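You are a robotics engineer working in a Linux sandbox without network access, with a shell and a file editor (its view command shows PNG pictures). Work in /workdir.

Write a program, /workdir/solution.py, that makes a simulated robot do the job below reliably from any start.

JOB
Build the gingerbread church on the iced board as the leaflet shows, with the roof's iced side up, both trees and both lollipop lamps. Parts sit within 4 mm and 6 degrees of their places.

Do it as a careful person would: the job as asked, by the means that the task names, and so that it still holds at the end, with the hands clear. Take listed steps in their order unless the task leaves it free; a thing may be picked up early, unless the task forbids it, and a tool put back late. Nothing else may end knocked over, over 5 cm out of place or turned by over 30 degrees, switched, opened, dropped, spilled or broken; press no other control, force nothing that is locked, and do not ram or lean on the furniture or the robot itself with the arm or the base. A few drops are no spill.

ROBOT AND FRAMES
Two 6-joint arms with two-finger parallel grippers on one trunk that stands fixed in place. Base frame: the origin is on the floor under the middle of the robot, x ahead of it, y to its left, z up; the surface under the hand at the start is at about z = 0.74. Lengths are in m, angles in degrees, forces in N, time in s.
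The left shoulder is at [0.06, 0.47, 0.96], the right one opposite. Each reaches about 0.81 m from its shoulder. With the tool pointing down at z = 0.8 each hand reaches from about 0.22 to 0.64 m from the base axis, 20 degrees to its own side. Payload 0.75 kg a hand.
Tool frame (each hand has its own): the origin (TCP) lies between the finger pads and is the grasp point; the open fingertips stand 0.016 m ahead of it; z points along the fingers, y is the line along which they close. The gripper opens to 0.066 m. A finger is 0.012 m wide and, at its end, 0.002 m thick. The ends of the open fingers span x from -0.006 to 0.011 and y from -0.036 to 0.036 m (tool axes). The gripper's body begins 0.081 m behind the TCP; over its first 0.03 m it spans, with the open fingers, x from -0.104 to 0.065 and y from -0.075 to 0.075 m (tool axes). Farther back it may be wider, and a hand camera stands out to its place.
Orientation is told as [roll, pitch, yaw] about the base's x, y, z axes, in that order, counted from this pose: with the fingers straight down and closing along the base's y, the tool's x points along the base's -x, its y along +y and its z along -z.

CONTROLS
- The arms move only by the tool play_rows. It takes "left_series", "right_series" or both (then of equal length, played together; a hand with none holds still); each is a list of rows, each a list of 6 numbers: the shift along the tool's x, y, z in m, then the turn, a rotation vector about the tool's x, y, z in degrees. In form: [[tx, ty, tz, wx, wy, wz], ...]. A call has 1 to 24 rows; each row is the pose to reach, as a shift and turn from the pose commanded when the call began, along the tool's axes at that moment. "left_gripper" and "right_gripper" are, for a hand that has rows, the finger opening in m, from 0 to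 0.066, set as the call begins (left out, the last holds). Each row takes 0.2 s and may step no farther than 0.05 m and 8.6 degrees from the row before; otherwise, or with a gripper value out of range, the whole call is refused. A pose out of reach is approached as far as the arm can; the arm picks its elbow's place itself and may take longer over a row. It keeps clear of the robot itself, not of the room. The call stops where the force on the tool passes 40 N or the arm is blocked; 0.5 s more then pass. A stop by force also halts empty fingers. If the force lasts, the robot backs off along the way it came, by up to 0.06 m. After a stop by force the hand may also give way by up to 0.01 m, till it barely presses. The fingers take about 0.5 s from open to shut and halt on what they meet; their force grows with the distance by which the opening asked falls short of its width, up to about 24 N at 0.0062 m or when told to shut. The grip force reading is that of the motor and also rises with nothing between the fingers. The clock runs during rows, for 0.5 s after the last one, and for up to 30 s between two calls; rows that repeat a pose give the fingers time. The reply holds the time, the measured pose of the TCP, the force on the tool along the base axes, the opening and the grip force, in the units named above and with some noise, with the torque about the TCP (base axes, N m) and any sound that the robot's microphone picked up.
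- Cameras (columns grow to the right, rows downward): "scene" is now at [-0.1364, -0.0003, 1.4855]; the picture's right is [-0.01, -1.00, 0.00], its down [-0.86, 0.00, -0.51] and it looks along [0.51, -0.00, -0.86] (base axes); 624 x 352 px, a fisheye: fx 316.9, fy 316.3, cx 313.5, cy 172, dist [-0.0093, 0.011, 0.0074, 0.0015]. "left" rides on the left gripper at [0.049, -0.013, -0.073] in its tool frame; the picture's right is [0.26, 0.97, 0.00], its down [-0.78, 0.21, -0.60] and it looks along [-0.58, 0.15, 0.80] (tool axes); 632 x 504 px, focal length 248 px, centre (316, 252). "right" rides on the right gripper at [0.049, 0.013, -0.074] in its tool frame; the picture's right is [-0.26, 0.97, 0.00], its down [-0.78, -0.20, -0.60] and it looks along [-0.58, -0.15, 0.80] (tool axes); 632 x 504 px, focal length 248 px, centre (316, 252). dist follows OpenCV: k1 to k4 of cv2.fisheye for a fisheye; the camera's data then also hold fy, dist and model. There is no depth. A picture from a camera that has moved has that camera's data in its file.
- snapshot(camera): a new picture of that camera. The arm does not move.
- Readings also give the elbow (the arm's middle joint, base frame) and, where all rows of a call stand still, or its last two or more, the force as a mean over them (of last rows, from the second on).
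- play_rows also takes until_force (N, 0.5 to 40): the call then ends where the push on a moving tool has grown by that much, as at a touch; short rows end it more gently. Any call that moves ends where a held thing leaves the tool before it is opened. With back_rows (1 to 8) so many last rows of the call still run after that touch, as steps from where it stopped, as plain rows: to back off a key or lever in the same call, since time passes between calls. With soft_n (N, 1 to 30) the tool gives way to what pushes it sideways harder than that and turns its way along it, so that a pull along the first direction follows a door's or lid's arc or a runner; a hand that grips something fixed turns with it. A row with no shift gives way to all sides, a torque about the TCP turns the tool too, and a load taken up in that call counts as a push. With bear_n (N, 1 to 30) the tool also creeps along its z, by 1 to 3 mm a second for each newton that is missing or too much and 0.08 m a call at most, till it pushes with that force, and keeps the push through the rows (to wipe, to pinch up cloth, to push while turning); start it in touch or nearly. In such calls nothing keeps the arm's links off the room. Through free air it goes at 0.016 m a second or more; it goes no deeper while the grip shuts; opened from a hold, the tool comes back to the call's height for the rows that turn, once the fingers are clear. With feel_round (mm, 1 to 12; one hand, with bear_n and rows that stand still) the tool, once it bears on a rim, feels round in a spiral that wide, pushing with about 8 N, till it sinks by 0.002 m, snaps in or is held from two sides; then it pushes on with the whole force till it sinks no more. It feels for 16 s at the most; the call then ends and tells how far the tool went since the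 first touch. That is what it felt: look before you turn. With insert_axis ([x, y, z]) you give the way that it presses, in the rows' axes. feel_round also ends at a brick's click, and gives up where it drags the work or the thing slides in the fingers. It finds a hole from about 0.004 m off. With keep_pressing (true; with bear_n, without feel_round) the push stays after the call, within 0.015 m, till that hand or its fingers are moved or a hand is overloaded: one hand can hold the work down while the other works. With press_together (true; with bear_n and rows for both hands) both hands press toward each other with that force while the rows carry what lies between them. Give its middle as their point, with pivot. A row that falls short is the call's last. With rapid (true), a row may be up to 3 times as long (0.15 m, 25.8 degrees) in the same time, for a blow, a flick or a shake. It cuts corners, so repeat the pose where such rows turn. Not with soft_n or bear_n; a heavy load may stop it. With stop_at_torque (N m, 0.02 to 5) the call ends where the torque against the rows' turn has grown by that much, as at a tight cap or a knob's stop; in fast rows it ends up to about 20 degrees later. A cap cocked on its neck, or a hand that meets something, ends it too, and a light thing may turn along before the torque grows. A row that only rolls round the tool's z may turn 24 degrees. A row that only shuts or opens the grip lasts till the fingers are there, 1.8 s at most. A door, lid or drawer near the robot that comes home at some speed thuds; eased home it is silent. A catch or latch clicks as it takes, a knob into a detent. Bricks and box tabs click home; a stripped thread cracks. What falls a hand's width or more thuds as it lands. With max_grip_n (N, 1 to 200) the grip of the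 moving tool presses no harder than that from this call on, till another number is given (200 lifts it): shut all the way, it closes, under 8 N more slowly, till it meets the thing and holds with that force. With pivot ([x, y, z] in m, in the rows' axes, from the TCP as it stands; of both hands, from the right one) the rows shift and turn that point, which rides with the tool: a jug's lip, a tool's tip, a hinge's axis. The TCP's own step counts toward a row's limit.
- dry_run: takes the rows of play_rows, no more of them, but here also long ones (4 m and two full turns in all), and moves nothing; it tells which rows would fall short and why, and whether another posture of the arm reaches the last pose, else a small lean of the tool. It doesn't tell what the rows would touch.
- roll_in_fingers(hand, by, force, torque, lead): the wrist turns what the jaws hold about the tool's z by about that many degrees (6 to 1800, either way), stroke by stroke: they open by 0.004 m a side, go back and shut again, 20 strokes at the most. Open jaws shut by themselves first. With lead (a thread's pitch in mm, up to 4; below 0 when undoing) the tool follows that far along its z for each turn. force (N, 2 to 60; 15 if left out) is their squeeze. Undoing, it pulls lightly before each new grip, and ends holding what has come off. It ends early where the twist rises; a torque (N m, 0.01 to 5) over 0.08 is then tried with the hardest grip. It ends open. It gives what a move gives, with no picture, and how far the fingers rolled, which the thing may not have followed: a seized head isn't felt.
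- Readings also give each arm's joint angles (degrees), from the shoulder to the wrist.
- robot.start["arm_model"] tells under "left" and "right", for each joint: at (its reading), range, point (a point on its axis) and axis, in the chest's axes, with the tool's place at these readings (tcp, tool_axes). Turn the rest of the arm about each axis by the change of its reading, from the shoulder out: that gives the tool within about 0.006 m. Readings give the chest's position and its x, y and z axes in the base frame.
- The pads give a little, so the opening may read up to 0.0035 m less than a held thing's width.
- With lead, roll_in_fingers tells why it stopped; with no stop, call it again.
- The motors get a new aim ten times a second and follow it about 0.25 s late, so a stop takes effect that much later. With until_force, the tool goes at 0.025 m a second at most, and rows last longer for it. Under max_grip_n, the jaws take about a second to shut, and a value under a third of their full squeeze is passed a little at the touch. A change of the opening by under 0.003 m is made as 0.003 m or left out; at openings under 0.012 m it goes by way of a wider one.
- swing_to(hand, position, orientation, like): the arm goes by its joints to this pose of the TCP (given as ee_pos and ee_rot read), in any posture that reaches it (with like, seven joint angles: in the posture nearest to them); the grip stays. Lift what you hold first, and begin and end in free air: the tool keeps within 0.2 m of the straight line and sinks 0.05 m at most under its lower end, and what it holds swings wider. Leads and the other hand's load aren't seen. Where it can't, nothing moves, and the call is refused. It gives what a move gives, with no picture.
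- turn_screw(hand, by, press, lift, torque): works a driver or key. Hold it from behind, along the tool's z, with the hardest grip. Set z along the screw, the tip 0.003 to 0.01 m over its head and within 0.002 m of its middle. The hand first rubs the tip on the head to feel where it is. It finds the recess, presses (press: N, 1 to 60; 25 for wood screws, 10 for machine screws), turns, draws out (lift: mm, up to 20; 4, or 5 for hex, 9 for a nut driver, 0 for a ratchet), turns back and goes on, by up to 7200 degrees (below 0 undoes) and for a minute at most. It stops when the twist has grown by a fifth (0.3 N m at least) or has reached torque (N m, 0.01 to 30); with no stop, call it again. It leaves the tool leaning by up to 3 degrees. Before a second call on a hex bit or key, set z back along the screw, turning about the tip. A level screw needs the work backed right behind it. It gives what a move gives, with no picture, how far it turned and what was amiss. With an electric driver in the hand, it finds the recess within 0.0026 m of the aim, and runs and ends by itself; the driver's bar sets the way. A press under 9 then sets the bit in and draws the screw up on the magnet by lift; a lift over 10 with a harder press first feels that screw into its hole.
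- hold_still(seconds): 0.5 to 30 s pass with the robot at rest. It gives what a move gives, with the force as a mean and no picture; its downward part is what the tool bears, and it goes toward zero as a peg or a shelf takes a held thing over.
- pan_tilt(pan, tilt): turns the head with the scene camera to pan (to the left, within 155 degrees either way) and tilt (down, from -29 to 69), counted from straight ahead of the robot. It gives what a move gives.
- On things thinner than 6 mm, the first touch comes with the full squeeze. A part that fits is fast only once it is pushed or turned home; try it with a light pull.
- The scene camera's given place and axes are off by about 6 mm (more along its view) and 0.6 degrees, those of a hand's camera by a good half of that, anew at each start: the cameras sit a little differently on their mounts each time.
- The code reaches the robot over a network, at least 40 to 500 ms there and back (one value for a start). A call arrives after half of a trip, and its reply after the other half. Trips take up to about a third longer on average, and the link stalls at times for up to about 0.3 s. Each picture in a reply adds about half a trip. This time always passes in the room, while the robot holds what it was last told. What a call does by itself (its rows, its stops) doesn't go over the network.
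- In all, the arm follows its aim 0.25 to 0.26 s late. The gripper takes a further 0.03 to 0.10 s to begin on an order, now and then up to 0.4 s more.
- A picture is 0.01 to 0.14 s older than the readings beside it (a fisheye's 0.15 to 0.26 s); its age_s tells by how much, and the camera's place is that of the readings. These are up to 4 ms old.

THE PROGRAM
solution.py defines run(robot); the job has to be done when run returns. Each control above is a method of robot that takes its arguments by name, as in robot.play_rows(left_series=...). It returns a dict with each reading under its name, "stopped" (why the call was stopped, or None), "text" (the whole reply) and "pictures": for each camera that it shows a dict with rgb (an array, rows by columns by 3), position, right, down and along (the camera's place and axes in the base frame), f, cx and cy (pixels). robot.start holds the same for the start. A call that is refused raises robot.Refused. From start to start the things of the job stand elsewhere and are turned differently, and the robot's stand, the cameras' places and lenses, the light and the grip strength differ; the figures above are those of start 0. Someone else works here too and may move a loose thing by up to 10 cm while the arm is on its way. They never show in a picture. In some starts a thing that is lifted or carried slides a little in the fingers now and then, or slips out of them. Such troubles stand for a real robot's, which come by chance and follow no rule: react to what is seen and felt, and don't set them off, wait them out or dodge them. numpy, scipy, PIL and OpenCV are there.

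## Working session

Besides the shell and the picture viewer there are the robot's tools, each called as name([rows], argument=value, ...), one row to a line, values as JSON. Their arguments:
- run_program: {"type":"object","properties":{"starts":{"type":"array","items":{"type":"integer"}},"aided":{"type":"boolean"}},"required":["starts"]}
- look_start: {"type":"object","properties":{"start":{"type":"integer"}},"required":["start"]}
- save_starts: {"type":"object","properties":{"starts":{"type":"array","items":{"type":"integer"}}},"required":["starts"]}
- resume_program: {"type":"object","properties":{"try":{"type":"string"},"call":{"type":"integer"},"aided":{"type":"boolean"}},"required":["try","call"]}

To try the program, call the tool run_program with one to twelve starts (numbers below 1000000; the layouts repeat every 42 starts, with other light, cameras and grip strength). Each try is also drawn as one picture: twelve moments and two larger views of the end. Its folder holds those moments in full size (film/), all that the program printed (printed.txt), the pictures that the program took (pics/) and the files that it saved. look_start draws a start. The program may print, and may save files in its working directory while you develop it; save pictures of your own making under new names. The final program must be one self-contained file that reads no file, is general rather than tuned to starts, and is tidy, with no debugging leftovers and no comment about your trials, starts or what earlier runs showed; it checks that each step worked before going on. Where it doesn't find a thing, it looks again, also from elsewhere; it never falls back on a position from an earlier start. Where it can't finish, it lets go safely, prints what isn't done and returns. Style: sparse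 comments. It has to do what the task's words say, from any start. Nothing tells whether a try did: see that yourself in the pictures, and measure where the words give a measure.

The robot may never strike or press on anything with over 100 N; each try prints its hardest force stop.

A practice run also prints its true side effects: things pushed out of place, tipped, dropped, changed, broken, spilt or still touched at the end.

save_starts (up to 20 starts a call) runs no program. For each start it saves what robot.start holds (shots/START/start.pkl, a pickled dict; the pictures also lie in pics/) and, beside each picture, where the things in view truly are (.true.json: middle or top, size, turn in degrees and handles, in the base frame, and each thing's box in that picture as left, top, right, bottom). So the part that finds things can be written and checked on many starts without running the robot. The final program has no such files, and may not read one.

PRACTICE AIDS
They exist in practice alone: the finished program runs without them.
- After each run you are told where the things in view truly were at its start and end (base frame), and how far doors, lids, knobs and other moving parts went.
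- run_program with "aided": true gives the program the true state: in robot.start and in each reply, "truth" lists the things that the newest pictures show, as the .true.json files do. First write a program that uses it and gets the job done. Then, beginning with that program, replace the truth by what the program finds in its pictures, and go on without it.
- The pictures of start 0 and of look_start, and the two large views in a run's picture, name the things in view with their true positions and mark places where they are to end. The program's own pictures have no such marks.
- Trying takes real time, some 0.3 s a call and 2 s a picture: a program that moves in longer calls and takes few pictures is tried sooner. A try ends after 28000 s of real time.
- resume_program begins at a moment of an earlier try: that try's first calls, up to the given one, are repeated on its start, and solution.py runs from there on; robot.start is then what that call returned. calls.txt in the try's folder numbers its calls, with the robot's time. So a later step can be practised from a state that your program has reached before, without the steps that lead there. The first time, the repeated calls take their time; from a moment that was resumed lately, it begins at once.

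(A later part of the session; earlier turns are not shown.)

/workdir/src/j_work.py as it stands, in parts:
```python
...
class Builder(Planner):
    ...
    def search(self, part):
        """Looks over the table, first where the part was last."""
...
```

run_program(starts=[252,257,260,263], aided=true)

```text
start 252: the program ran to its end; ended at 2025 s after 701 calls; force stops 0; side effects: none; picture: runs/077_start252/film.png
truly, at the start (base frame, m): iced cake board middle [0.511, 0.036, 0.751], turned -91.0 degrees; gingerbread gable middle [0.56, 0.43, 0.804], turned 0.0 degrees; nave wall middle [0.56, 0.296, 0.781], turned 0.0 degrees; roof panel middle [0.39, 0.43, 0.785], turned 0.0 degrees; tower wall middle [0.594, -0.174, 0.81], turned 2.0 degrees; tower wall middle [0.598, -0.308, 0.81], turned 2.0 degrees; cookie tree half middle [0.479, -0.178, 0.779], turned 2.0 degrees; cookie tree half middle [0.483, -0.312, 0.785], turned 2.0 degrees; lollipop middle [0.306, 0.5, 0.746], turned 135.0 degrees; gingerbread gable middle [0.56, 0.364, 0.804], turned 0.0 degrees; nave wall middle [0.56, 0.23, 0.781], turned 0.0 degrees; roof panel middle [0.39, 0.364, 0.785], turned 0.0 degrees; tower wall middle [0.596, -0.24, 0.81], turned 2.0 degrees; tower wall middle [0.6, -0.374, 0.81], turned 2.0 degrees; cookie tree half middle [0.481, -0.244, 0.779], turned 2.0 degrees; cookie tree half middle [0.486, -0.378, 0.785], turned 2.0 degrees
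truly, at the end (base frame, m): iced cake board middle [0.377, 0.04, 0.751], turned -90.0 degrees; gingerbread gable middle [0.407, -0.061, 0.806], turned 0.0 degrees; nave wall middle [0.367, -0.005, 0.783], turned -90.0 degrees; roof panel middle [0.377, -0.002, 0.836], turned -90.0 degrees; tower wall middle [0.407, 0.095, 0.812], turned 179.0 degrees; tower wall middle [0.426, 0.115, 0.812], turned 90.0 degrees; cookie tree half middle [0.479, -0.178, 0.779], turned 2.0 degrees; cookie tree half middle [0.483, -0.312, 0.785], turned 2.0 degrees; lollipop middle [0.306, 0.5, 0.746], turned 135.0 degrees; gingerbread gable middle [0.407, 0.049, 0.806], turned 180.0 degrees; nave wall middle [0.447, -0.006, 0.783], turned -90.0 degrees; roof panel middle [0.437, -0.004, 0.836], turned 90.0 degrees; tower wall middle [0.407, 0.135, 0.812], turned 180.0 degrees; tower wall middle [0.385, 0.116, 0.812], turned 90.0 degrees; cookie tree half middle [0.481, -0.244, 0.779], turned 2.0 degrees; cookie tree half middle [0.486, -0.378, 0.785], turned 2.0 degrees
Trying again: the left arm stopped: stopped in row 10 (left hand): the held thing left the tool; the commanded pose is now the measured one
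calls 701 real 1169 s cpu 226

start 257: the program ran to its end; ended at 1385 s after 525 calls; force stops 0; side effects: none; picture: runs/077_start257/film.png
truly, at the start (base frame, m): iced cake board middle [0.36, 0.137, 0.751], turned 93.0 degrees; gingerbread gable middle [0.46, 0.53, 0.804], turned 0.0 degrees; nave wall middle [0.46, 0.396, 0.781], turned 0.0 degrees; roof panel middle [0.29, 0.53, 0.785], turned 0.0 degrees; tower wall middle [0.484, -0.073, 0.81], turned -3.0 degrees; tower wall middle [0.478, -0.207, 0.81], turned -3.0 degrees; cookie tree half middle [0.369, -0.068, 0.779], turned -3.0 degrees; cookie tree half middle [0.363, -0.202, 0.785], turned -3.0 degrees; lollipop middle [0.25, 0.33, 0.782], turned -90.0 degrees; gingerbread gable middle [0.46, 0.464, 0.804], turned 0.0 degrees; nave wall middle [0.46, 0.33, 0.781], turned 0.0 degrees; roof panel middle [0.29, 0.464, 0.785], turned 0.0 degrees; tower wall middle [0.481, -0.139, 0.81], turned -3.0 degrees; tower wall middle [0.474, -0.273, 0.81], turned -3.0 degrees; cookie tree half middle [0.366, -0.134, 0.779], turned -3.0 degrees; cookie tree half middle [0.36, -0.267, 0.785], turned -3.0 degrees
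truly, at the end (base frame, m): iced cake board middle [0.36, 0.137, 0.751], turned 93.0 degrees; gingerbread gable middle [0.326, 0.235, 0.806], turned -177.0 degrees; roof panel middle [0.358, 0.181, 0.836], turned 93.0 degrees; tower wall middle [0.333, 0.081, 0.812], turned 3.0 degrees; tower wall middle [0.315, 0.06, 0.812], turned -87.0 degrees; cookie tree half middle [0.369, -0.068, 0.779], turned -3.0 degrees; cookie tree half middle [0.363, -0.202, 0.785], turned -3.0 degrees; lollipop middle [0.25, 0.33, 0.782], turned -90.0 degrees; nave wall middle [0.288, 0.177, 0.783], turned 93.0 degrees; roof panel middle [0.299, 0.178, 0.836], turned -87.0 degrees; tower wall middle [0.336, 0.041, 0.812], turned 4.0 degrees; tower wall middle [0.354, 0.062, 0.812], turned 94.0 degrees; cookie tree half middle [0.366, -0.134, 0.779], turned -3.0 degrees; cookie tree half middle [0.36, -0.268, 0.785], turned -3.0 degrees; lollipop middle [0.289, 0.323, 0.757], turned -38.0 degrees; peppermint stick middle [0.329, 0.18, 0.868], turned 93.0 degrees
calls 525 real 856 s cpu 186

start 260: the program ran to its end; ended at 2094 s after 840 calls; force stops 0; side effects: none; picture: runs/077_start260/film.png
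truly, at the start (base frame, m): iced cake board middle [0.497, 0.036, 0.751], turned -92.0 degrees; gingerbread gable middle [0.56, 0.43, 0.804], turned 0.0 degrees; nave wall middle [0.56, 0.296, 0.781], turned 0.0 degrees; roof panel middle [0.39, 0.43, 0.785], turned 0.0 degrees; tower wall middle [0.59, -0.169, 0.81], turned -2.0 degrees; tower wall middle [0.586, -0.303, 0.81], turned -2.0 degrees; cookie tree half middle [0.475, -0.166, 0.779], turned -2.0 degrees; cookie tree half middle [0.471, -0.3, 0.785], turned -2.0 degrees; lollipop middle [0.345, 0.264, 0.757], turned 82.0 degrees; gingerbread gable middle [0.56, 0.364, 0.804], turned 0.0 degrees; nave wall middle [0.56, 0.23, 0.781], turned 0.0 degrees; roof panel middle [0.39, 0.364, 0.785], turned 0.0 degrees; tower wall middle [0.588, -0.235, 0.81], turned -2.0 degrees; tower wall middle [0.584, -0.369, 0.81], turned -2.0 degrees; cookie tree half middle [0.473, -0.232, 0.779], turned -2.0 degrees; cookie tree half middle [0.469, -0.365, 0.785], turned -2.0 degrees
truly, at the end (base frame, m): iced cake board middle [0.387, 0.04, 0.751], turned -91.0 degrees; gingerbread gable middle [0.416, -0.06, 0.806], turned 179.0 degrees; nave wall middle [0.376, -0.006, 0.783], turned -91.0 degrees; roof panel middle [0.387, -0.007, 0.836], turned -91.0 degrees; tower wall middle [0.418, 0.094, 0.812], turned 179.0 degrees; tower wall middle [0.437, 0.114, 0.812], turned -91.0 degrees; cookie tree half middle [0.475, -0.166, 0.779], turned -2.0 degrees; cookie tree half middle [0.471, -0.3, 0.785], turned -2.0 degrees; lollipop middle [0.345, 0.264, 0.757], turned 82.0 degrees; gingerbread gable middle [0.417, 0.049, 0.806], turned 180.0 degrees; nave wall middle [0.457, -0.006, 0.783], turned -91.0 degrees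; roof panel middle [0.446, -0.007, 0.836], turned 89.0 degrees; tower wall middle [0.419, 0.134, 0.812], turned -1.0 degrees; tower wall middle [0.399, 0.114, 0.812], turned -91.0 degrees; cookie tree half middle [0.473, -0.232, 0.779], turned -2.0 degrees; cookie tree half middle [0.469, -0.366, 0.785], turned -2.0 degrees
calls 840 real 1253 s cpu 254

start 263: the program ran to its end; ended at 1786 s after 698 calls; force stops 0; side effects: none; picture: runs/077_start263/film.png
truly, at the start (base frame, m): iced cake board middle [0.517, -0.059, 0.751], turned -90.0 degrees; gingerbread gable middle [0.56, 0.33, 0.804], turned 0.0 degrees; nave wall middle [0.56, 0.196, 0.781], turned 0.0 degrees; roof panel middle [0.39, 0.33, 0.785], turned 0.0 degrees; tower wall middle [0.595, -0.27, 0.81], turned 0.0 degrees; tower wall middle [0.595, -0.404, 0.81], turned 0.0 degrees; cookie tree half middle [0.48, -0.27, 0.779], turned 0.0 degrees; cookie tree half middle [0.48, -0.404, 0.785], turned 0.0 degrees; lollipop middle [0.382, 0.228, 0.757], turned -55.0 degrees; gingerbread gable middle [0.56, 0.264, 0.804], turned 0.0 degrees; nave wall middle [0.56, 0.13, 0.781], turned 0.0 degrees; roof panel middle [0.39, 0.264, 0.785], turned 0.0 degrees; tower wall middle [0.595, -0.336, 0.81], turned 0.0 degrees; tower wall middle [0.595, -0.47, 0.81], turned 0.0 degrees; cookie tree half middle [0.48, -0.336, 0.779], turned 0.0 degrees; cookie tree half middle [0.48, -0.47, 0.785], turned 0.0 degrees
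truly, at the end (base frame, m): iced cake board middle [0.418, -0.053, 0.751], turned -86.0 degrees; gingerbread gable middle [0.455, -0.148, 0.806], turned -176.0 degrees; nave wall middle [0.411, -0.099, 0.783], turned -87.0 degrees; roof panel middle [0.422, -0.098, 0.836], turned -86.0 degrees; tower wall middle [0.443, 0.004, 0.812], turned 4.0 degrees; tower wall middle [0.463, 0.025, 0.812], turned 94.0 degrees; cookie tree half middle [0.48, -0.27, 0.779], turned 0.0 degrees; cookie tree half middle [0.48, -0.404, 0.785], turned 0.0 degrees; lollipop middle [0.383, 0.226, 0.757], turned -55.0 degrees; gingerbread gable middle [0.447, -0.041, 0.806], turned 4.0 degrees; nave wall middle [0.491, -0.093, 0.783], turned -86.0 degrees; roof panel middle [0.481, -0.093, 0.836], turned 94.0 degrees; tower wall middle [0.441, 0.044, 0.812], turned 3.0 degrees; tower wall middle [0.423, 0.023, 0.812], turned 94.0 degrees; cookie tree half middle [0.48, -0.336, 0.779], turned 0.0 degrees; cookie tree half middle [0.48, -0.47, 0.785], turned 0.0 degrees
calls 698 real 1068 s cpu 208
```

```bash
cd /workdir; for s in 252 257 260 263; do echo == $s; grep -h "placed\|FAILED\|straighten\|lose\|CAUGHT" runs/077_start$s/log.txt | cut -c1-4,16-140 | awk '/CAUGHT/{c++;next}{print $0, (c?"caught " c:"");c=0}' | sed 's/  */ /g'; done
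```

```text
== 252
 101 placed 0 gable [ 0.4 0.9 -0.6 mm -0.2 0.2 -0.1 deg] true-est [-4.5 -3.2 0.3] tilt 0 yaw 180.0 
 133 placed 1 gable [ 0.7 -0.3 -0.3 mm -0.1 0.1 -0.1 deg] true-est [-4.2 -4.4 0.4] tilt 0 yaw 0.0 
 183 placed 2 nave wall [ 0.5 0.4 -0.4 mm -0.0 0.1 0.2 deg] true-est [-5.1 -4.9 0.4] tilt 0 yaw -90.0 
 232 placed 3 nave wall [ 0.3 0.5 -0.3 mm 0.1 0.1 -0.6 deg] true-est [-5.1 -3.6 0.3] tilt 0 yaw -91.0 
 288 placed 4 lower tower wall [ -0.1 -1.2 -0.9 mm -0.3 -0.1 -0.9 deg] true-est [-4.1 -3.9 0.5] tilt 0 yaw 179.0 
 340 placed 5 lower tower wall [ -0.3 -0.0 -0.7 mm 0.2 -0.2 -0.2 deg] true-est [-3.6 -4.4 0.3] tilt 0 yaw 179.0 
 409 placed 6 upper tower wall [ 0.3 -0.8 -0.4 mm -0.1 -0.4 0.8 deg] true-est [-4.5 -3.9 0.1] tilt 1 yaw 90.0 
 479 placed 7 upper tower wall [ -1.0 -1.1 -0.6 mm -0.0 -0.3 0.1 deg] true-est [-4.2 -3.8 0.1] tilt 0 yaw 90.0 caught 1
 509 placed 8 roof panel [ 1.9 -0.4 0.3 mm -0.1 0.1 -0.1 deg] true-est [-4.3 -3.9 -0.1] tilt 45 yaw 90.0 
 520 FAILED in line the left arm stopped: stopped in row 10 (left hand): the held thing left the tool; the commanded pose is now 
 520 FAILED in carry the left arm stopped: stopped in row 10 (left hand): the held thing left the tool; the commanded pose is now 
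 520 lose roof panel 
 557 placed 9 roof panel [ -1.7 1.0 1.2 mm -0.0 -0.2 0.0 deg] true-est [-5. -3.2 0.1] tilt 45 yaw -90.0 
 590 placed 10 cap [ -0.6 -0.5 0.2 mm 0.1 0.1 0.6 deg] true-est - 
 623 placed 11 candy cane [ 0.5 0.6 1.1 mm 0.3 1.0 0.0 deg] true-est - caught 1
 659 placed 12 spire [ 0.5 0.1 0.5 mm 0.1 -0.1 0.0 deg] true-est - caught 1
 698 placed 13 cross [ -0.7 -0.9 0.5 mm 0.2 0.0 0.3 deg] true-est - 
== 257
 64 placed 0 gable [ 0.1 0.4 -0.4 mm 0.0 0.0 -0.2 deg] true-est [ 3.6 -1.5 0.7] tilt 0 yaw -177.0 
 93 placed 1 gable [ -0.1 0.5 -0.4 mm -0.0 -0.1 0.0 deg] true-est [ 3.8 -1.2 0.7] tilt 0 yaw -177.0 
 137 placed 2 nave wall [ -0.7 0.5 -0.4 mm -0.0 -0.0 -0.3 deg] true-est [ 3.2 -0.7 0.9] tilt 0 yaw 93.0 
 182 placed 3 nave wall [ 0.4 0.8 -0.4 mm 0.1 0.2 -0.5 deg] true-est [ 3.5 -1.3 0.5] tilt 0 yaw 92.0 
 214 placed 4 lower tower wall [ -0.4 0.6 -0.5 mm 0.0 0.0 -0.2 deg] true-est [ 2.9 -1.1 0.3] tilt 0 yaw 2.0 
 250 placed 5 lower tower wall [ -0.5 -0.3 -0.4 mm 0.3 -0.1 -0.0 deg] true-est [ 2.5 -1.7 0.3] tilt 0 yaw 3.0 
 285 placed 6 upper tower wall [ 0.4 -1.2 -0.1 mm -0.1 0.1 0.1 deg] true-est [ 2.5 -1.2 0.1] tilt 0 yaw -87.0 
 327 placed 7 upper tower wall [ 0.2 0.0 -0.2 mm -0.1 -0.1 0.9 deg] true-est [ 1.6 -2. -0.1] tilt 0 yaw 94.0 
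 355 placed 8 roof panel [ 0.5 -0.5 0.5 mm -0.1 -0.0 -0.2 deg] true-est [ 2.3 -1.6 -0.1] tilt 45 yaw -87.0 
 387 placed 9 roof panel [ 0.3 1.0 0.6 mm 0.2 -0.1 0.3 deg] true-est [ 3.4 -1.6 0.2] tilt 45 yaw 93.0 caught 1
 420 placed 10 cap [ 1.9 0.4 0.5 mm 0.1 -0.0 0.1 deg] true-est - caught 1
 447 placed 11 candy cane [ -0.6 -0.2 -1.7 mm -0.1 0.2 0.0 deg] true-est - 
 486 placed 12 spire [ 2.5 0.1 1.1 mm 0.3 0.0 -0.0 deg] true-est - caught 1
 521 placed 13 cross [ 1.9 -0.7 0.8 mm 0.0 0.1 0.4 deg] true-est - 
== 260
 77 placed 0 gable [ -0.4 -0.3 -0.6 mm -0.0 -0.1 -0.0 deg] true-est [-0.8 2. 0.9] tilt 0 yaw 179.0 
 124 placed 1 gable [ 0.3 0.5 -0.3 mm -0.8 0.3 0.1 deg] true-est [0.9 2.3 0.7] tilt 0 yaw 180.0 
 174 placed 2 nave wall [ -0.7 -0.3 -0.1 mm 0.1 -0.3 0.4 deg] true-est [-0.3 2.2 0.5] tilt 0 yaw -90.0 
 220 placed 3 nave wall [ 0.2 0.1 -0.2 mm 0.6 -0.2 0.3 deg] true-est [-0.6 1.7 0.6] tilt 0 yaw -90.0 
 272 placed 4 lower tower wall [ 0.2 1.1 -0.5 mm -0.4 -0.2 -0.4 deg] true-est [-1.2 1.9 0.2] tilt 0 yaw 179.0 
 329 placed 5 lower tower wall [ 0.7 -0.5 -0.5 mm -0.2 0.1 -0.3 deg] true-est [-1.5 1.4 0.2] tilt 0 yaw -1.0 
 440 placed 6 upper tower wall [ -0.1 -0.6 -0.3 mm 0.3 0.1 -1.4 deg] true-est [-1.5 2.6 0.1] tilt 0 yaw -91.0 caught 1
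 497 placed 7 upper tower wall [ 0.4 0.5 -0.4 mm 0.5 0.1 -1.5 deg] true-est [-1.5 2.3 0.1] tilt 0 yaw -94.0 
 529 placed 8 roof panel [ -0.1 0.1 0.8 mm -0.4 0.1 -0.0 deg] true-est [-0.1 2.4 0.2] tilt 45 yaw 89.0 
 559 placed 9 roof panel [ 1.2 -0.0 0.5 mm 0.1 -0.0 0.1 deg] true-est [-0.5 1.4 -0. ] tilt 45 yaw -91.0 caught 1
 590 placed 10 cap [ -0.8 -1.6 0.4 mm -0.1 -0.1 -0.1 deg] true-est - 
 624 placed 11 candy cane [ -0.5 0.0 0.0 mm -0.2 -0.0 0.0 deg] true-est - caught 1
 664 placed 12 spire [ -1.9 -2.8 0.8 mm 0.1 -0.0 0.0 deg] true-est - 
 701 straighten spire [ -1.5 -3.3 0.8 mm 0.1 0.2 0.0 deg] (53.6s) 
 737 straighten spire [ -2.3 -2.2 0.4 mm -0.2 -0.0 0.0 deg] (47.1s) 
 775 placed 13 cross [ -2.0 -2.4 0.4 mm 0.4 -0.1 0.3 deg] true-est - 
 832 straighten cross [ -3.6 -1.7 0.2 mm 0.1 -0.0 0.2 deg] (72.4s) caught 1
 839 straighten cross [ -3.1 -2.0 0.3 mm 0.3 -0.1 -0.0 deg] (6.7s) 
== 263
 75 placed 0 gable [ -0.4 -0.4 -0.3 mm -0.1 -0.1 -0.1 deg] true-est [-0.9 -1.4 0.3] tilt 0 yaw 4.0 
 123 placed 1 gable [ 0.1 -1.3 -0.1 mm -0.0 -0.3 0.3 deg] true-est [-1.9 -0.6 0.4] tilt 0 yaw -176.0 
 191 placed 2 nave wall [ 1.1 -0.9 0.1 mm 0.2 0.2 0.6 deg] true-est [-1.7 -0.6 0.2] tilt 0 yaw -86.0 
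 269 placed 3 nave wall [ -0.2 -0.1 -0.2 mm 0.1 0.4 -0.2 deg] true-est [-1.8 -0.8 0.2] tilt 0 yaw -87.0 
 302 placed 4 lower tower wall [ -0.3 -0.6 -0.2 mm 0.2 -0.1 -0.3 deg] true-est [-1.1 -1.2 -0.2] tilt 0 yaw 4.0 
 333 placed 5 lower tower wall [ -0.6 -0.0 -0.4 mm -0.0 -0.1 0.3 deg] true-est [-1.7 -0.7 -0. ] tilt 0 yaw 5.0 
 403 placed 6 upper tower wall [ 0.1 0.5 -0.1 mm -0.0 0.1 -0.3 deg] true-est [-0.5 -2.3 -0.1] tilt 0 yaw 94.0 caught 2
 443 placed 7 upper tower wall [ -0.1 0.1 -0.1 mm 0.1 -0.0 -0.2 deg] true-est [-2. -0.6 -0.1] tilt 0 yaw 94.0 
 475 placed 8 roof panel [ 0.7 -0.2 0.4 mm -0.1 0.3 -0.6 deg] true-est [-1.9 -1.6 -0.1] tilt 45 yaw 94.0 
 523 placed 9 roof panel [ 0.2 1.3 1.0 mm -0.5 0.6 -0.5 deg] true-est [-2.9 -0.7 0.6] tilt 45 yaw -86.0 caught 1
 559 placed 10 cap [ 0.0 2.7 0.2 mm -0.1 0.3 -1.0 deg] true-est - caught 1
 592 straighten cap [ -0.6 0.4 0.4 mm 0.0 -0.0 -0.8 deg] (39.0s) 
 621 placed 11 candy cane [ -0.6 -0.1 1.7 mm 0.2 0.0 -0.0 deg] true-est - 
 660 placed 12 spire [ 0.4 0.6 0.8 mm 0.0 0.1 -0.0 deg] true-est - 
 695 placed 13 cross [ 0.2 1.9 0.1 mm -0.3 0.0 -0.1 deg] true-est - 
```

```bash
cd /workdir; for s in 252 257 260 263; do echo == $s; a=$(grep "===== 11" runs/077_start$s/log.txt | head -1 | awk '{print $1}'); b=$(grep "===== 12" runs/077_start$s/log.txt | head -1| awk '{print $1}'); awk -v a=$a -v b=$b '$1>=a && $1<=b' runs/077_start$s/log.txt | grep "look\|sink\|uncert\|confirm\|plan\|measure_held" | sed -E 's/ (bo0|le1|ri2|nawa[0-9]+|lotowa[0-9]+|uptowa[0-9]+|lotrha[0-9]+|uptrha[0-9]+|letr1|ritr2|lo[0-9]+|cr[0-9]+|sp[0-9]+):[0-9]+\/[0-9]+//g' | cut -c1-4,16-150 | sed 's/  */ /g'; done
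```

```text
== 252
 592 plan l [-7. -0. 8.] dir [ 0.87 0. -0.5 ] release [ -4.0 0.0 0.0 mm 180.0 0.0 0.0 deg] cost 4.8 (6.2s)
 594 look l caca9:76/152 
 599 plan l [-6. -0. 5.] dir [ 0.86 0. -0.5 ] release [ -4.0 0.0 -0.0 mm 180.0 -0.0 0.0 deg] cost 3.4 
 602 look l ga6:80/32 ropa7:73/143 ropa8:68/138 caca9:63/95 ca19:68/73 
 606 look r ga5:76/77 ga6:67/69 ropa7:65/91 ropa8:74/373 caca9:68/107 
 606 uncertainty 0.74 
 606 measure_held candy cane in hand [ -5.9 -0.1 6.1 mm -0.2 119.7 -0.5 deg] true-est - (8.2s)
 608 look r ga5:77/76 ga6:68/70 ropa7:59/81 ropa8:74/371 caca9:68/100 
 610 sink part [ 0.3 0.2 3.0 mm 0.0 -0.1 -0.0 deg] step 5.5 f [ 1. -0.3 1.9] 
 611 look r ga5:78/77 ga6:70/70 ropa7:82/23 ropa8:74/365 caca9:61/102 
 612 look l ga6:83/29 ropa7:71/169 ropa8:67/156 caca9:62/96 ca19:57/66 
 614 look r ga5:75/46 ga6:64/16 ropa8:71/360 caca9:70/70 ca19:70/138 
 614 uncertainty 1.05 
 617 look r ga5:77/16 ga6:74/20 ropa7:39/170 ropa8:40/88 caca9:57/115 
 617 uncertainty 0.83 
 617 measure_held candy cane in hand [ -5.8 -0.2 6.6 mm 0.2 119.9 0.1 deg] true-est - (19.0s)
 622 look r ga5:71/13 ga6:78/12 ropa7:36/167 ropa8:39/74 ca19:58/62 
 623 look l ga6:81/27 ropa7:68/223 ropa8:67/224 caca9:66/137 ca19:71/146 
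 628 look r ga5:76/23 ga6:72/22 ropa7:43/94 ropa8:75/357 caca9:63/120 ca19:69/182 
 628 uncertainty 0.63 
 628 confirm candy cane True true-est - (4.1s)
== 257
 423 plan l [-11. -3. 6.] dir [ 0.93 0.25 -0.26] release [ -2.0 0.0 0.0 mm -0.0 -0.0 -15.0 deg] cost 5.4 (9.2s)
 425 look l caca9:75/161 
 430 plan l [-10. -3. 4.] dir [ 0.93 0.25 -0.26] release [ -2.0 0.0 0.0 mm 0.0 -0.0 -0.0 deg] cost 3.2 
 433 look l ga5:80/47 ropa7:48/61 ropa8:70/221 caca9:70/87 
 436 look r ga5:70/29 ga6:80/53 ropa7:77/443 ropa8:62/145 caca9:73/118 ca19:70/198 
 436 uncertainty 0.74 
 436 measure_held candy cane in hand [ -9.6 -2.5 4.5 mm -14.2 103.6 10.3 deg] true-est - (9.2s)
 438 look r ga5:71/25 ga6:81/45 ropa7:77/423 ropa8:61/19 caca9:70/106 ca19:71/194 
 440 sink part [ -0.4 1.7 0.3 mm 0.3 0.1 -0.2 deg] step 6.2 f [1.2 0. 3.2] 
 441 look r ga5:69/24 ga6:82/45 ropa7:79/321 ropa8:45/53 caca9:68/102 ca19:70/196 
 446 look r ga5:67/22 ga6:80/46 ropa7:79/322 ropa8:40/81 ca19:71/197 
 447 look l ga5:83/31 ropa7:52/156 ropa8:67/178 caca9:66/103 
 452 look l ga5:82/27 ga6:80/17 ropa7:60/300 ropa8:68/318 caca9:67/130 
 452 uncertainty 0.62 
 452 confirm candy cane True true-est - 
== 260
 593 plan l [-7. 0. 8.] dir [ 0.87 -0. -0.5 ] release [ -4.0 0.0 -0.0 mm 180.0 -0.1 -0.0 deg] cost 4.8 (5.5s)
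 595 look l caca9:74/158 
 600 plan l [-7. 0. 8.] dir [ 0.86 -0. -0.5 ] release [ -4.0 0.0 0.0 mm 180.0 0.0 -0.0 deg] cost 3.0 
 603 look l ga6:71/27 ropa7:70/162 ropa8:63/135 caca9:68/93 ca19:65/72 
 606 look r ga5:51/30 ga6:39/22 ropa7:75/310 ropa8:72/139 caca9:58/87 ca19:58/66 
 606 uncertainty 0.96 
 609 look r ga5:75/59 ga6:69/49 ropa7:65/138 ropa8:76/377 caca9:75/73 ca19:64/98 
 609 uncertainty 0.69 
 609 measure_held candy cane in hand [ -6.1 -0.1 7.4 mm 0.1 120.0 -0.3 deg] true-est - (13.7s)
 611 look r ga5:74/57 ga6:68/51 ropa7:54/66 ropa8:76/374 caca9:72/83 ca19:59/74 
 615 sink part [ 0.9 -0.2 1.8 mm 0.2 -0.2 0.0 deg] step 6.2 f [-0.3 1.8 3.2] 
 616 sink part [ 0.6 -0.7 1.3 mm 0.1 -0.1 -0.0 deg] step 1.3 f [-4.3 3.8 3.6] 
 617 sink part [ 1.0 -0.2 0.8 mm 0.2 -0.1 -0.1 deg] step 1.2 f [-0.4 0.5 3.6] 
 618 look r ga5:75/56 ga6:69/53 ropa7:55/48 ropa8:76/361 caca9:70/81 ca19:61/73 
 623 look r ga5:74/50 ga6:69/52 ropa7:65/13 ropa8:74/372 ca19:66/107 
 624 look l ga6:74/24 ropa7:68/203 ropa8:65/234 caca9:69/106 ca19:67/140 
 629 look r ga5:77/27 ga6:66/19 ropa7:61/226 ropa8:70/275 caca9:67/109 ca19:55/12 
 629 uncertainty 0.64 
 629 confirm candy cane True true-est - 
== 263
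 595 plan l [-9. 2. 24.] dir [ 0.84 -0.22 -0.5 ] release [ -4.0 0.0 0.0 mm 180.0 -0.0 0.0 deg] cost 6.6 (6.0s)
 597 look l caca9:78/108 
 602 plan l [-8. 2. 23.] dir [ 0.83 -0.22 -0.5 ] release [ -4.0 -0.0 0.0 mm 180.0 0.0 0.0 deg] cost 2.6 
 605 look l ga6:76/29 ropa7:61/145 ropa8:73/202 caca9:75/93 ca19:71/58 
 608 look r ga5:75/73 ropa7:73/286 ropa8:84/64 caca9:53/123 ca19:58/105 
 608 uncertainty 0.73 
 608 measure_held candy cane in hand [ -7.6 2.2 22.6 mm 15.7 119.2 -8.5 deg] true-est - (6.6s)
 610 look r ga5:75/74 ropa7:71/290 ropa8:82/61 caca9:63/112 ca19:62/99 
 613 sink part [ 3.1 -0.9 1.6 mm 0.0 -0.1 0.1 deg] step 7.1 f [ 2.2 -1. 2.2] 
 614 sink part [ 3.4 -1.3 -0.1 mm -0.1 -0.2 0.0 deg] step 1.3 f [ 1.7 -3.2 2.2] 
 615 look r ga5:75/72 ropa7:71/288 caca9:57/115 ca19:62/90 
 620 look r ga5:75/76 ropa7:72/289 ca19:58/132 
 621 look l ga6:78/29 ropa7:64/201 ropa8:73/266 caca9:71/144 ca19:71/135 
 626 look r ga5:74/27 ga6:75/17 ropa7:52/208 ropa8:72/319 caca9:64/116 ca19:71/145 
 626 uncertainty 0.63 
 626 confirm candy cane True true-est - 
```

```bash
cd /workdir; awk '($1>=575 && $1<=590) || ($1>=636 && $1<=740)' runs/077_start260/log.txt | grep -v "uncert\|grip\|anchor" | sed -E 's/ (bo0|le1|ri2|nawa[0-9]+|ga[0-9]|ropa[0-9]|caca9|lotrha[0-9]+|uptrha[0-9]+|letr1|ritr2|lo[0-9]+|cr[0-9]+):[0-9]+\/[0-9]+//g; s/ f \[[^]]*\]//; s/off \[[^]]*\]//' | cut -c1-4,16-150 | sed 's/  */ /g' | cut -c1-120; grep -h "final 1[023] " runs/068_start*/log.txt runs/06[0-7]_start*/log.txt | awk '{k=$5; m=$NF; a[k]=a[k]" "m} END{for(k in a) print k, a[k]}'; grep -n "'cap'\|'spire'\|'cross'" -A3 src/b_shapes.py | cut -c1-200
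```

```text
 577 look l lotowa10:63/92 lotowa11:67/195 uptowa12:67/131 uptowa13:59/182 ca19:75/139 
 577 measure_held cap in hand [ 4.6 0.3 13.1 mm 0.3 133.8 -0.6 deg] true-est - (8.0s)
 578 line r part [ 0.9 0.1 5.0 mm -0.2 -0.2 0.0 deg]
 579 look l lotowa10:58/83 lotowa11:67/142 uptowa12:66/119 uptowa13:57/157 ca19:70/132 
 580 line r part [ -1.0 0.1 6.2 mm -0.2 -0.2 -0.0 deg]
 581 sink part [ -0.5 0.3 2.4 mm -0.2 -0.1 -0.1 deg] step 5.1 
 582 sink part [ -0.7 0.4 2.2 mm -0.2 -0.1 -0.1 deg] step 1.5 
 583 sink part [ -0.5 -0.0 0.3 mm -0.2 -0.0 -0.1 deg] step 1.0 
 583 peck cap 6 through (5.9s)
 584 look l lotowa10:67/74 lotowa11:65/132 uptowa12:69/113 uptowa13:59/148 ca19:74/129 
 588 line r 
 589 look l lotowa10:69/85 lotowa11:66/132 uptowa12:72/111 uptowa13:62/149 ca19:73/186 
 590 look r lotowa10:72/97 uptowa12:57/43 uptowa13:50/53 ca19:68/200 
 590 placed 10 cap [ -0.8 -1.6 0.4 mm -0.1 -0.1 -0.1 deg] true-est -
 636 line r 
 637 line r 
 638 take spire [ -0.6 0.0 2.2 mm -0.0 -0.1 -0.0 deg] (6.5s)
 639 line r 
 639 plan r [-3. -1. 82.] dir [ 0.66 0.27 -0.71] release [ 0.0 0.0 0.0 mm -0.0 -0.0 135.0 deg] cost 0.0 
 642 look r ca19:71/69 sp20:77/122 
 645 look l lotowa10:66/79 lotowa11:64/93 uptowa12:72/29 uptowa13:67/84 ca19:71/185 sp20:81/77 
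 649 look l lotowa10:49/99 lotowa11:53/84 uptowa12:50/33 uptowa13:76/64 ca19:70/195 sp20:77/88 
 649 measure_held spire in hand [ -2.1 -0.8 81.3 mm -26.1 132.6 9.6 deg] true-est - (16.9s)
 650 line r part [ 1.8 -1.2 6.8 mm -0.3 -0.6 0.3 deg]
 651 look l lotowa10:49/102 lotowa11:60/81 uptowa12:48/30 uptowa13:77/67 ca19:68/200 sp20:76/85 
 652 line r part [ -0.7 2.0 11.4 mm 0.0 0.4 -0.1 deg]
 653 line r part [ 0.5 1.7 12.5 mm 0.2 0.2 0.0 deg]
 654 line r part [ 0.5 1.6 10.1 mm 0.4 -0.3 0.1 deg]
 655 sink part [ 0.5 -1.4 2.5 mm 0.0 -0.2 0.2 deg] step 6.0 
 656 sink part [ 0.2 -1.5 2.0 mm 0.1 -0.1 0.3 deg] step 1.5 
 657 sink part [ -1.1 -0.9 0.6 mm 0.2 0.2 0.2 deg] step 1.5 
 657 peck spire 8 through (9.3s)
 658 look l lotowa10:47/98 lotowa11:60/76 uptowa12:47/29 uptowa13:77/64 ca19:67/201 sp20:73/51 
 662 line r 
 663 look l lotowa10:47/99 lotowa11:55/75 uptowa12:44/33 uptowa13:76/66 ca19:69/191 sp20:67/117 
 664 look r lotowa10:68/11 lotowa11:68/25 uptowa12:74/18 ca19:74/140 sp20:69/84 
 664 placed 12 spire [ -1.9 -2.8 0.8 mm 0.1 -0.0 0.0 deg] true-est -
 668 look l lotowa10:57/47 uptowa12:75/21 uptowa13:53/36 ca19:72/146 sp20:76/90 
 668 confirm spire True true-est - 
 670 look l lotowa10:68/16 lotowa11:84/17 uptowa12:74/14 uptowa13:68/11 ca19:72/133 sp20:73/90 
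 672 line l 
 673 line l 
 674 take spire [ -0.2 -0.0 1.2 mm 0.0 -0.0 0.0 deg] (5.3s)
 675 line l part [ -1.4 -1.8 17.7 mm -0.1 0.3 0.1 deg] 
 676 look l lotowa10:75/21 uptowa12:76/21 uptowa13:67/15 ca19:74/131 sp20:78/76 
 678 look r lotowa10:79/95 lotowa11:83/20 uptowa12:52/48 uptowa13:60/33 ca19:64/167 sp20:79/79 
 681 look r lotowa10:60/74 lotowa11:77/107 uptowa12:77/45 uptowa13:70/51 ca19:72/170 sp20:83/47 
 681 measure_held spire in hand [ -2.2 2.5 79.0 mm 165.5 -69.9 0.6 deg] true-est - (10.5s)
 682 line l part [ 0.0 0.6 10.5 mm -0.2 0.3 -0.1 deg]
 683 look r lotowa10:63/83 lotowa11:75/98 uptowa12:77/45 uptowa13:69/49 ca19:72/163 sp20:82/55 
 684 line l part [ 0.6 0.1 9.7 mm -0.1 0.0 0.1 deg]
 685 sink part [ 2.0 1.4 6.3 mm 0.1 -0.2 0.2 deg] step 5.9 
 686 sink part [ 1.5 0.7 3.8 mm 0.1 -0.1 0.2 deg] step 1.5 
 687 sink part [ 0.6 -0.1 0.3 mm -0.1 0.0 0.2 deg] step 1.5 
 687 peck spire 8 through (5.7s)
 688 look r lotowa10:61/87 lotowa11:77/108 uptowa12:79/44 uptowa13:71/52 ca19:73/163 sp20:76/36 
 689 look l lotowa10:73/19 uptowa12:75/22 uptowa13:60/13 ca19:75/142 sp20:79/64 
 691 look r lotowa10:63/77 lotowa11:65/80 uptowa12:82/21 uptowa13:76/76 ca19:73/164 sp20:76/29 
 695 look r lotowa10:79/65 lotowa11:81/18 uptowa12:48/33 uptowa13:50/39 ca19:68/135 sp20:74/51 
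 695 measure_held spire in hand [ -2.0 2.4 79.3 mm 165.3 -69.9 0.3 deg] true-est - (18.1s)
 699 line l 
 700 look r lotowa10:82/66 lotowa11:83/18 uptowa12:54/36 uptowa13:59/37 ca19:72/141 sp20:71/79 
 701 look l lotowa10:73/17 lotowa11:79/12 uptowa12:68/12 uptowa13:54/12 ca19:72/136 sp20:73/93 
 701 straighten spire [ -1.5 -3.3 0.8 mm 0.1 0.2 0.0 deg] (53.6s)
 705 look l lotowa10:71/24 lotowa11:78/57 uptowa12:71/38 uptowa13:64/32 ca19:71/160 sp20:70/92 
 705 confirm spire True true-est - 
 708 look l uptowa12:61/10 uptowa13:60/15 ca19:71/143 sp20:71/50 
 710 line l 
 711 line l 
 712 take spire [ -0.8 -0.0 0.3 mm 0.0 -0.2 0.0 deg] (7.3s)
 713 line l part [ -0.1 -1.4 18.6 mm -0.3 -0.1 0.4 deg] 
 714 look l lotowa10:77/11 uptowa12:48/13 ca19:69/97 sp20:75/56 
 716 look r lotowa10:61/39 lotowa11:74/79 uptowa12:49/32 uptowa13:69/57 ca19:72/195 sp20:75/67 
 721 look r lotowa10:53/161 lotowa11:76/142 uptowa12:73/45 uptowa13:50/160 ca19:70/154 sp20:80/71 
 721 measure_held spire in hand [ -0.5 -5.9 82.7 mm -125.4 -114.5 -16.2 deg] true-est - (17.1s)
 722 line l part [ 0.3 0.5 11.7 mm 0.1 -0.0 0.0 deg]
 723 look r lotowa10:53/161 lotowa11:75/140 uptowa12:74/49 uptowa13:51/162 ca19:71/148 sp20:78/70 
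 724 line l part [ -0.4 0.4 12.0 mm -0.1 0.2 0.1 deg]
 725 line l part [ 2.0 -0.2 11.3 mm -0.1 -0.0 0.0 deg]
 726 line l part [ -0.3 0.6 10.7 mm -0.1 -0.0 -0.1 deg]
 727 sink part [ -0.3 0.6 4.9 mm -0.1 -0.0 0.0 deg] step 6.4 
 728 sink part [ -0.8 0.3 2.8 mm -0.2 0.0 0.0 deg] step 1.5 
 729 sink part [ -0.2 0.8 1.2 mm -0.1 -0.1 0.2 deg] step 1.5 
 730 sink part [ 0.7 1.9 0.7 mm 0.1 -0.3 0.1 deg] step 1.5 
 730 peck spire 8 through (9.3s)
 731 look r lotowa10:53/163 lotowa11:76/146 uptowa12:75/44 uptowa13:52/155 ca19:70/155 sp20:74/50 
 735 line l 
 736 look r lotowa10:51/159 lotowa11:73/142 uptowa12:74/46 uptowa13:49/155 ca19:70/155 sp20:63/65 
 737 look l uptowa12:50/16 uptowa13:62/12 ca19:69/130 sp20:68/56 
 737 straighten spire [ -2.3 -2.2 0.4 mm -0.2 -0.0 0.0 deg] (47.1s)
10  0.42 0.35 0.28 0.33 0.13 0.19 0.16 0.49 0.19 0.52 0.40 0.09 0.60 0.22 0.21 0.71 0.58 0.25 0.36 0.35 0.32 0.50 0.51 0.50 0.54 0.36 0.49 0.57 0.52 0.44 0.52 0.25 0.59 0.25 0.53 0.27 0.61 0.44 0.79 0.46 0.31 0.51 0.71 0.43 0.38 0.35 0.26 0.28 0.25 0.19 0.35 0.46 0.56
12  0.49 0.58 0.53 0.18 0.40 0.21 0.22 0.34 0.21 0.48 0.37 0.35 0.71 0.27 0.52 0.89 0.84 0.28 0.27 0.17 0.34 0.28 0.58 0.65 0.73 0.34 2.71 0.41 0.58 0.27 0.36 0.78 0.43 0.42 0.50 0.59 0.98 0.28 0.63 0.70 0.86 0.62 0.66 0.51 0.53 0.49 0.36 0.23 0.32 0.69
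13  0.32 0.43 0.45 0.26 0.44 0.07 0.18 0.21 0.20 0.30 0.47 0.42 0.76 0.41 0.57 1.00 0.83 0.44 0.31 0.20 0.42 0.21 0.36 0.57 0.69 0.50 0.47 0.34 0.36 0.63 0.31 0.27 0.46 0.73 1.06 0.16 0.78 0.83 0.68 0.70 0.63 0.72 0.38 0.56 0.27 0.26 0.66
76:    'cap': cap_shape(),
77-    'candy cane': Shape().lathe([(0, -65), (5.9, -65), (5.9, 65), (0, 65)], RED).done(),
78-    'cane on the ridge': Shape().lathe([(5.9, -65), (5.9, 65)], RED).done(),  # No end edges: stripes may be taken for them.
79:    'spire': Shape().lathe([(0, 0), (19.6, 0), (19.6, 12.5), (8.8, 67.5)], WAFFLE)
80-                    .lathe([(0, 67.5), (8.5, 67.5), (8.5, 80.5), (4, 80.5)], WHITE).done(),
81:    'cross': Shape().plate(mirrored([(4.1, 0), (4.1, 19.3), (13.8, 19.3), (13.8, 27.6), (4.1, 27.6), (4.1, 37.7)]), 6.3,
82-                           YELLOW, step=1.5)
83-                    .lathe([(0.8, -12.5), (2, -10), (2, 0)], YELLOW, step=1.5).done(),
84-    'lollipop': Shape().lathe([(0, 0), (2.05, 0), (2.05, 48)], WHITE)
```

```bash
cd /workdir; grep -n "def cap_shape" -A10 src/b_shapes.py | cut -c1-170; python3 - <<'E'
import glob,re,numpy as np
for f in sorted(glob.glob('/workdir/runs/06[0-8]_start*/log.txt'))[-36:]:
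    d={};p={}
    for l in open(f):
        m=re.search(r'(final|placed|straighten) (\d+)? ?([a-z ]+?) \[(.*?)\]',l)
        if m and m[1]=='final': d[int(m[2])]=np.array([float(x) for x in m[4].replace('mm','').replace('deg','').split()])
        if m and m[1]=='placed': p[int(m[2])]=np.array([float(x) for x in m[4].replace('mm','').replace('deg','').split()])
    if 13 in d and 4 in d:
        # lower walls: own y = -u ; upper walls: own y = v
        top=lambda k:d[k][1]-np.radians(d[k][3])*125
        u=-(top(4)+top(5))/2;v=(top(6)+top(7))/2
        from scipy.spatial.transform import Rotation as R
        print(f[14:26],'top %4.1f %4.1f'%(u,v),'| cap placed %4.1f %4.1f final %4.1f %4.1f'%(*p[10][:2],*d[10][:2]),'| spire %4.1f %4.1f t%.1f'%(*d[12][:2],np.hypot(*d[12][3:5])),'| cross %4.1f %4.1f t%.1f'%(*d[13][:2],np.hypot(*d[13][3:5])))
E
```

```text
57:def cap_shape():
58-    s = Shape().box((58, 58, 5), BROWN).box((32, 32, 6), BROWN, shift(z=-6))
59-    a = np.linspace(-45, 225, 19) * DEG
60-    s.lathe(np.c_[23.5 + 3.3 * np.cos(a), 8.3 + 4.7 * np.sin(a)], WHITE, solid=False)
61-    for k in range(12):
62-        corners = list(itertools.product((-2.2, 2.2), (-6, 6), (5, 11)))
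63-        s.add_solid(np.r_[np.eye(3), -np.eye(3)], corners, WHITE, turn('z', 30 * k) @ shift(23.2))
64-    return s.done()
65-
66-
67-SHAPES = {
064_start142 top  0.8 -0.8 | cap placed -0.3  0.7 final -0.8  0.6 | spire -0.2  1.1 t0.1 | cross -0.2  1.5 t0.3
064_start143 top  0.5  0.3 | cap placed -0.1  2.0 final  0.6  2.2 | spire  1.1  2.8 t0.3 | cross  1.2  2.2 t0.4
064_start149 top  0.5 -0.4 | cap placed  0.9 -0.4 final -0.5  0.8 | spire -0.0  1.6 t0.1 | cross  0.4  1.3 t0.9
064_start156 top  0.5  0.8 | cap placed  1.4  0.8 final  2.1  0.3 | spire  1.5 -0.5 t0.2 | cross  1.0 -0.4 t0.2
064_start167 top  0.9  0.3 | cap placed  1.0  1.7 final  1.4  1.9 | spire  1.5  1.2 t0.0 | cross  0.8  1.7 t0.0
064_start52/ top  1.3  1.0 | cap placed  1.3  0.9 final  1.5  0.9 | spire  2.3 -0.1 t0.0 | cross  2.9 -0.4 t0.4
064_start85/ top  1.2  1.3 | cap placed  2.2  0.7 final  3.0  0.7 | spire  3.6  1.4 t0.0 | cross  4.1  0.8 t0.1
064_start90/ top  1.8  1.4 | cap placed  0.8  1.4 final  1.0  1.5 | spire  0.1  1.0 t0.1 | cross -0.4  0.5 t0.2
064_start92/ top -0.5  0.9 | cap placed -1.5 -0.2 final -1.2 -0.3 | spire -1.8 -1.7 t0.1 | cross -1.8 -2.6 t0.1
066_start172 top -0.8  0.5 | cap placed -0.8  1.6 final  1.3  2.5 | spire  1.6  3.1 t0.3 | cross  1.9  2.7 t0.1
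066_start183 top -0.3 -0.7 | cap placed -0.8  0.2 final  1.1  1.2 | spire  0.9  2.2 t0.2 | cross -0.2  2.7 t0.1
066_start190 top -0.6  0.2 | cap placed  0.1 -0.8 final -0.9 -1.1 | spire -2.3 -1.3 t0.1 | cross -1.8 -2.1 t0.1
066_start192 top -0.0  1.0 | cap placed  0.4  0.2 final  0.2  1.0 | spire -0.6  1.8 t0.1 | cross -0.9  2.4 t0.4
066_start193 top  0.7  0.5 | cap placed  1.0  0.0 final  1.0  0.5 | spire  1.6  1.2 t0.2 | cross  2.5  1.3 t0.2
066_start194 top  0.2  0.1 | cap placed -0.7  0.0 final -0.8 -0.5 | spire -0.7 -1.7 t0.1 | cross -0.5 -1.3 t0.0
066_start197 top  0.1 -0.2 | cap placed  0.0  0.7 final  0.3  0.7 | spire  0.9  0.7 t0.3 | cross  1.5  1.6 t0.3
066_start199 top  0.6  0.5 | cap placed -0.1  1.1 final  0.1  1.4 | spire  0.0  0.4 t0.1 | cross  0.8  0.5 t0.7
066_start201 top -1.1  0.7 | cap placed  0.1  1.2 final -1.4  1.2 | spire -1.1 -0.1 t0.1 | cross -0.8 -0.7 t0.3
066_start202 top  0.5  0.4 | cap placed -1.5 -1.3 final -1.7 -1.5 | spire -2.4 -1.5 t0.1 | cross -2.5 -0.8 t0.0
068_start213 top  0.2  1.2 | cap placed -1.9 -0.1 final -1.7  0.1 | spire -1.7  0.8 t0.1 | cross -1.3  0.1 t0.1
068_start216 top  0.1  0.4 | cap placed  0.9  0.9 final -0.0  1.4 | spire -0.9  2.2 t0.2 | cross -1.1  1.5 t0.6
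068_start218 top  0.4  1.5 | cap placed -1.8  1.7 final -1.0 -0.4 | spire -1.7 -1.1 t0.0 | cross -1.4 -1.1 t0.0
068_start221 top  0.2 -0.1 | cap placed  0.6  1.8 final  0.3  1.3 | spire -0.3  0.5 t0.2 | cross  0.5  0.9 t0.2
068_start223 top  0.5  1.2 | cap placed -0.3 -0.1 final -0.2  0.4 | spire  0.6  1.3 t0.1 | cross  1.3  1.1 t0.7
068_start228 top -0.0  1.0 | cap placed -0.6 -0.7 final -0.5 -0.5 | spire -0.0 -0.5 t0.0 | cross -0.1 -0.1 t0.3
068_start231 top  1.2  1.9 | cap placed -1.4 -0.9 final -0.5 -0.2 | spire  0.3 -0.5 t0.0 | cross  0.7  0.0 t0.1
068_start238 top -0.1  0.4 | cap placed -1.7 -0.9 final -1.5 -1.3 | spire -0.7 -0.9 t0.1 | cross -0.2 -0.8 t0.3
068_start245 top  0.4 -0.3 | cap placed  0.4 -0.6 final  0.6 -0.4 | spire  0.7  0.3 t0.1 | cross  0.7 -0.4 t0.1
068_start246 top -0.5 -0.4 | cap placed  0.2  1.4 final  0.7  2.0 | spire  1.3  1.1 t0.2 | cross  0.9  0.5 t0.1
068_start250 top  0.9  0.0 | cap placed  0.0  1.2 final  0.0  1.6 | spire -0.2  1.3 t0.0 | cross  0.5  1.7 t0.4
068_start251 top  0.6  0.9 | cap placed  0.6 -0.2 final  0.3 -0.1 | spire -0.1  1.3 t0.3 | cross  0.7  1.4 t0.4
```

```bash
cd /workdir; for r in 064 066 068; do grep -h real runs/${r}_start*/printed.txt | tr '\n' ';'; echo; done; for d in runs/076_start*; do echo $d $(stat -c %y $d/solution.py $d/calls.txt | cut -c12-19) $(ls -t --full-time $d/pics | sed -n '2p;$p' | awk '{print substr($7,1,8)}'); done; nproc; grep -n "def dip" -A22 src/g_routes.py src/f_hand.py | cut -c1-190; grep -n "def sink" -A16 src/g_routes.py src/f_hand.py | cut -c1-190
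```

```text
calls 965 real 3084 s cpu 497;calls 1070 real 3210 s cpu 524;calls 904 real 2742 s cpu 427;calls 972 real 2828 s cpu 425;calls 1000 real 3205 s cpu 510;calls 1145 real 3536 s cpu 665;calls 1188 real 3363 s cpu 558;calls 1015 real 3031 s cpu 457;calls 1073 real 3186 s cpu 522;calls 974 real 2959 s cpu 449;calls 1155 real 3467 s cpu 576;calls 773 real 2518 s cpu 382;
calls 975 real 2605 s cpu 378;calls 480 real 1715 s cpu 325;calls 987 real 2712 s cpu 449;calls 888 real 2701 s cpu 499;calls 1037 real 2975 s cpu 545;calls 1107 real 2984 s cpu 540;calls 986 real 2547 s cpu 389;calls 1098 real 2969 s cpu 533;calls 927 real 2462 s cpu 372;calls 1008 real 2679 s cpu 451;calls 1022 real 2830 s cpu 473;calls 1126 real 3000 s cpu 554;
calls 1103 real 2826 s cpu 475;calls 952 real 2083 s cpu 297;calls 1061 real 2594 s cpu 428;calls 923 real 2046 s cpu 307;calls 1207 real 2931 s cpu 482;calls 1107 real 2776 s cpu 411;calls 1087 real 2722 s cpu 440;calls 1020 real 2519 s cpu 381;calls 1141 real 2871 s cpu 458;calls 1073 real 2615 s cpu 387;calls 1099 real 2776 s cpu 451;calls 1091 real 2655 s cpu 396;
runs/076_start252 18:24:52 00:00:00 00:00:00 00:00:00
runs/076_start253 18:24:28 00:00:00 00:00:00 00:00:00
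runs/076_start254 18:24:28 00:00:00 00:00:00 00:00:00
runs/076_start255 18:25:09 00:00:00 00:00:00 00:00:00
runs/076_start256 18:24:50 00:00:00 00:00:00 00:00:00
runs/076_start257 18:24:27 00:00:00 00:00:00 00:00:00
runs/076_start258 18:25:14 00:00:00 00:00:00 00:00:00
runs/076_start259 18:24:52 00:00:00 00:00:00 00:00:00
runs/076_start260 18:25:14 00:00:00 00:00:00 00:00:00
runs/076_start261 18:24:52 00:00:00 00:00:00 00:00:00
runs/076_start262 18:25:14 00:00:00 00:00:00 00:00:00
runs/076_start263 18:24:28 00:00:00 00:00:00 00:00:00
2
src/f_hand.py:157:    def dip(self, hand, above, low, pace):
src/f_hand.py-158-        """Comes to a pose from above, so that the joints always slide the same way."""
src/f_hand.py-159-        self.follow(hand, self.line_path(hand, hand.tool.pose, above, pace) + self.line_path(hand, above, low, pace))
src/f_hand.py-160-
src/f_hand.py-161-    def sink(self, hand, mm):
src/f_hand.py-162-        """Goes on straight down with the lead unchanged, which is steadier than a new move."""
src/f_hand.py-163-        self.play(hand, list(hand.command - hand.q + self.line_path(hand, hand.tool.pose, shift(z=-mm) @ hand.tool.pose, 2)))
src/f_hand.py-164-
src/f_hand.py-165-    def grip(self, hand, opening, rows=2, **options):
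src/f_hand.py-166-        self.play(hand, [hand.command] * rows, opening, **options)
src/f_hand.py:161:    def sink(self, hand, mm):
src/f_hand.py-162-        """Goes on straight down with the lead unchanged, which is steadier than a new move."""
src/f_hand.py-163-        self.play(hand, list(hand.command - hand.q + self.line_path(hand, hand.tool.pose, shift(z=-mm) @ hand.tool.pose, 2)))
src/f_hand.py-164-
src/f_hand.py-165-    def grip(self, hand, opening, rows=2, **options):
src/f_hand.py-166-        self.play(hand, [hand.command] * rows, opening, **options)
```

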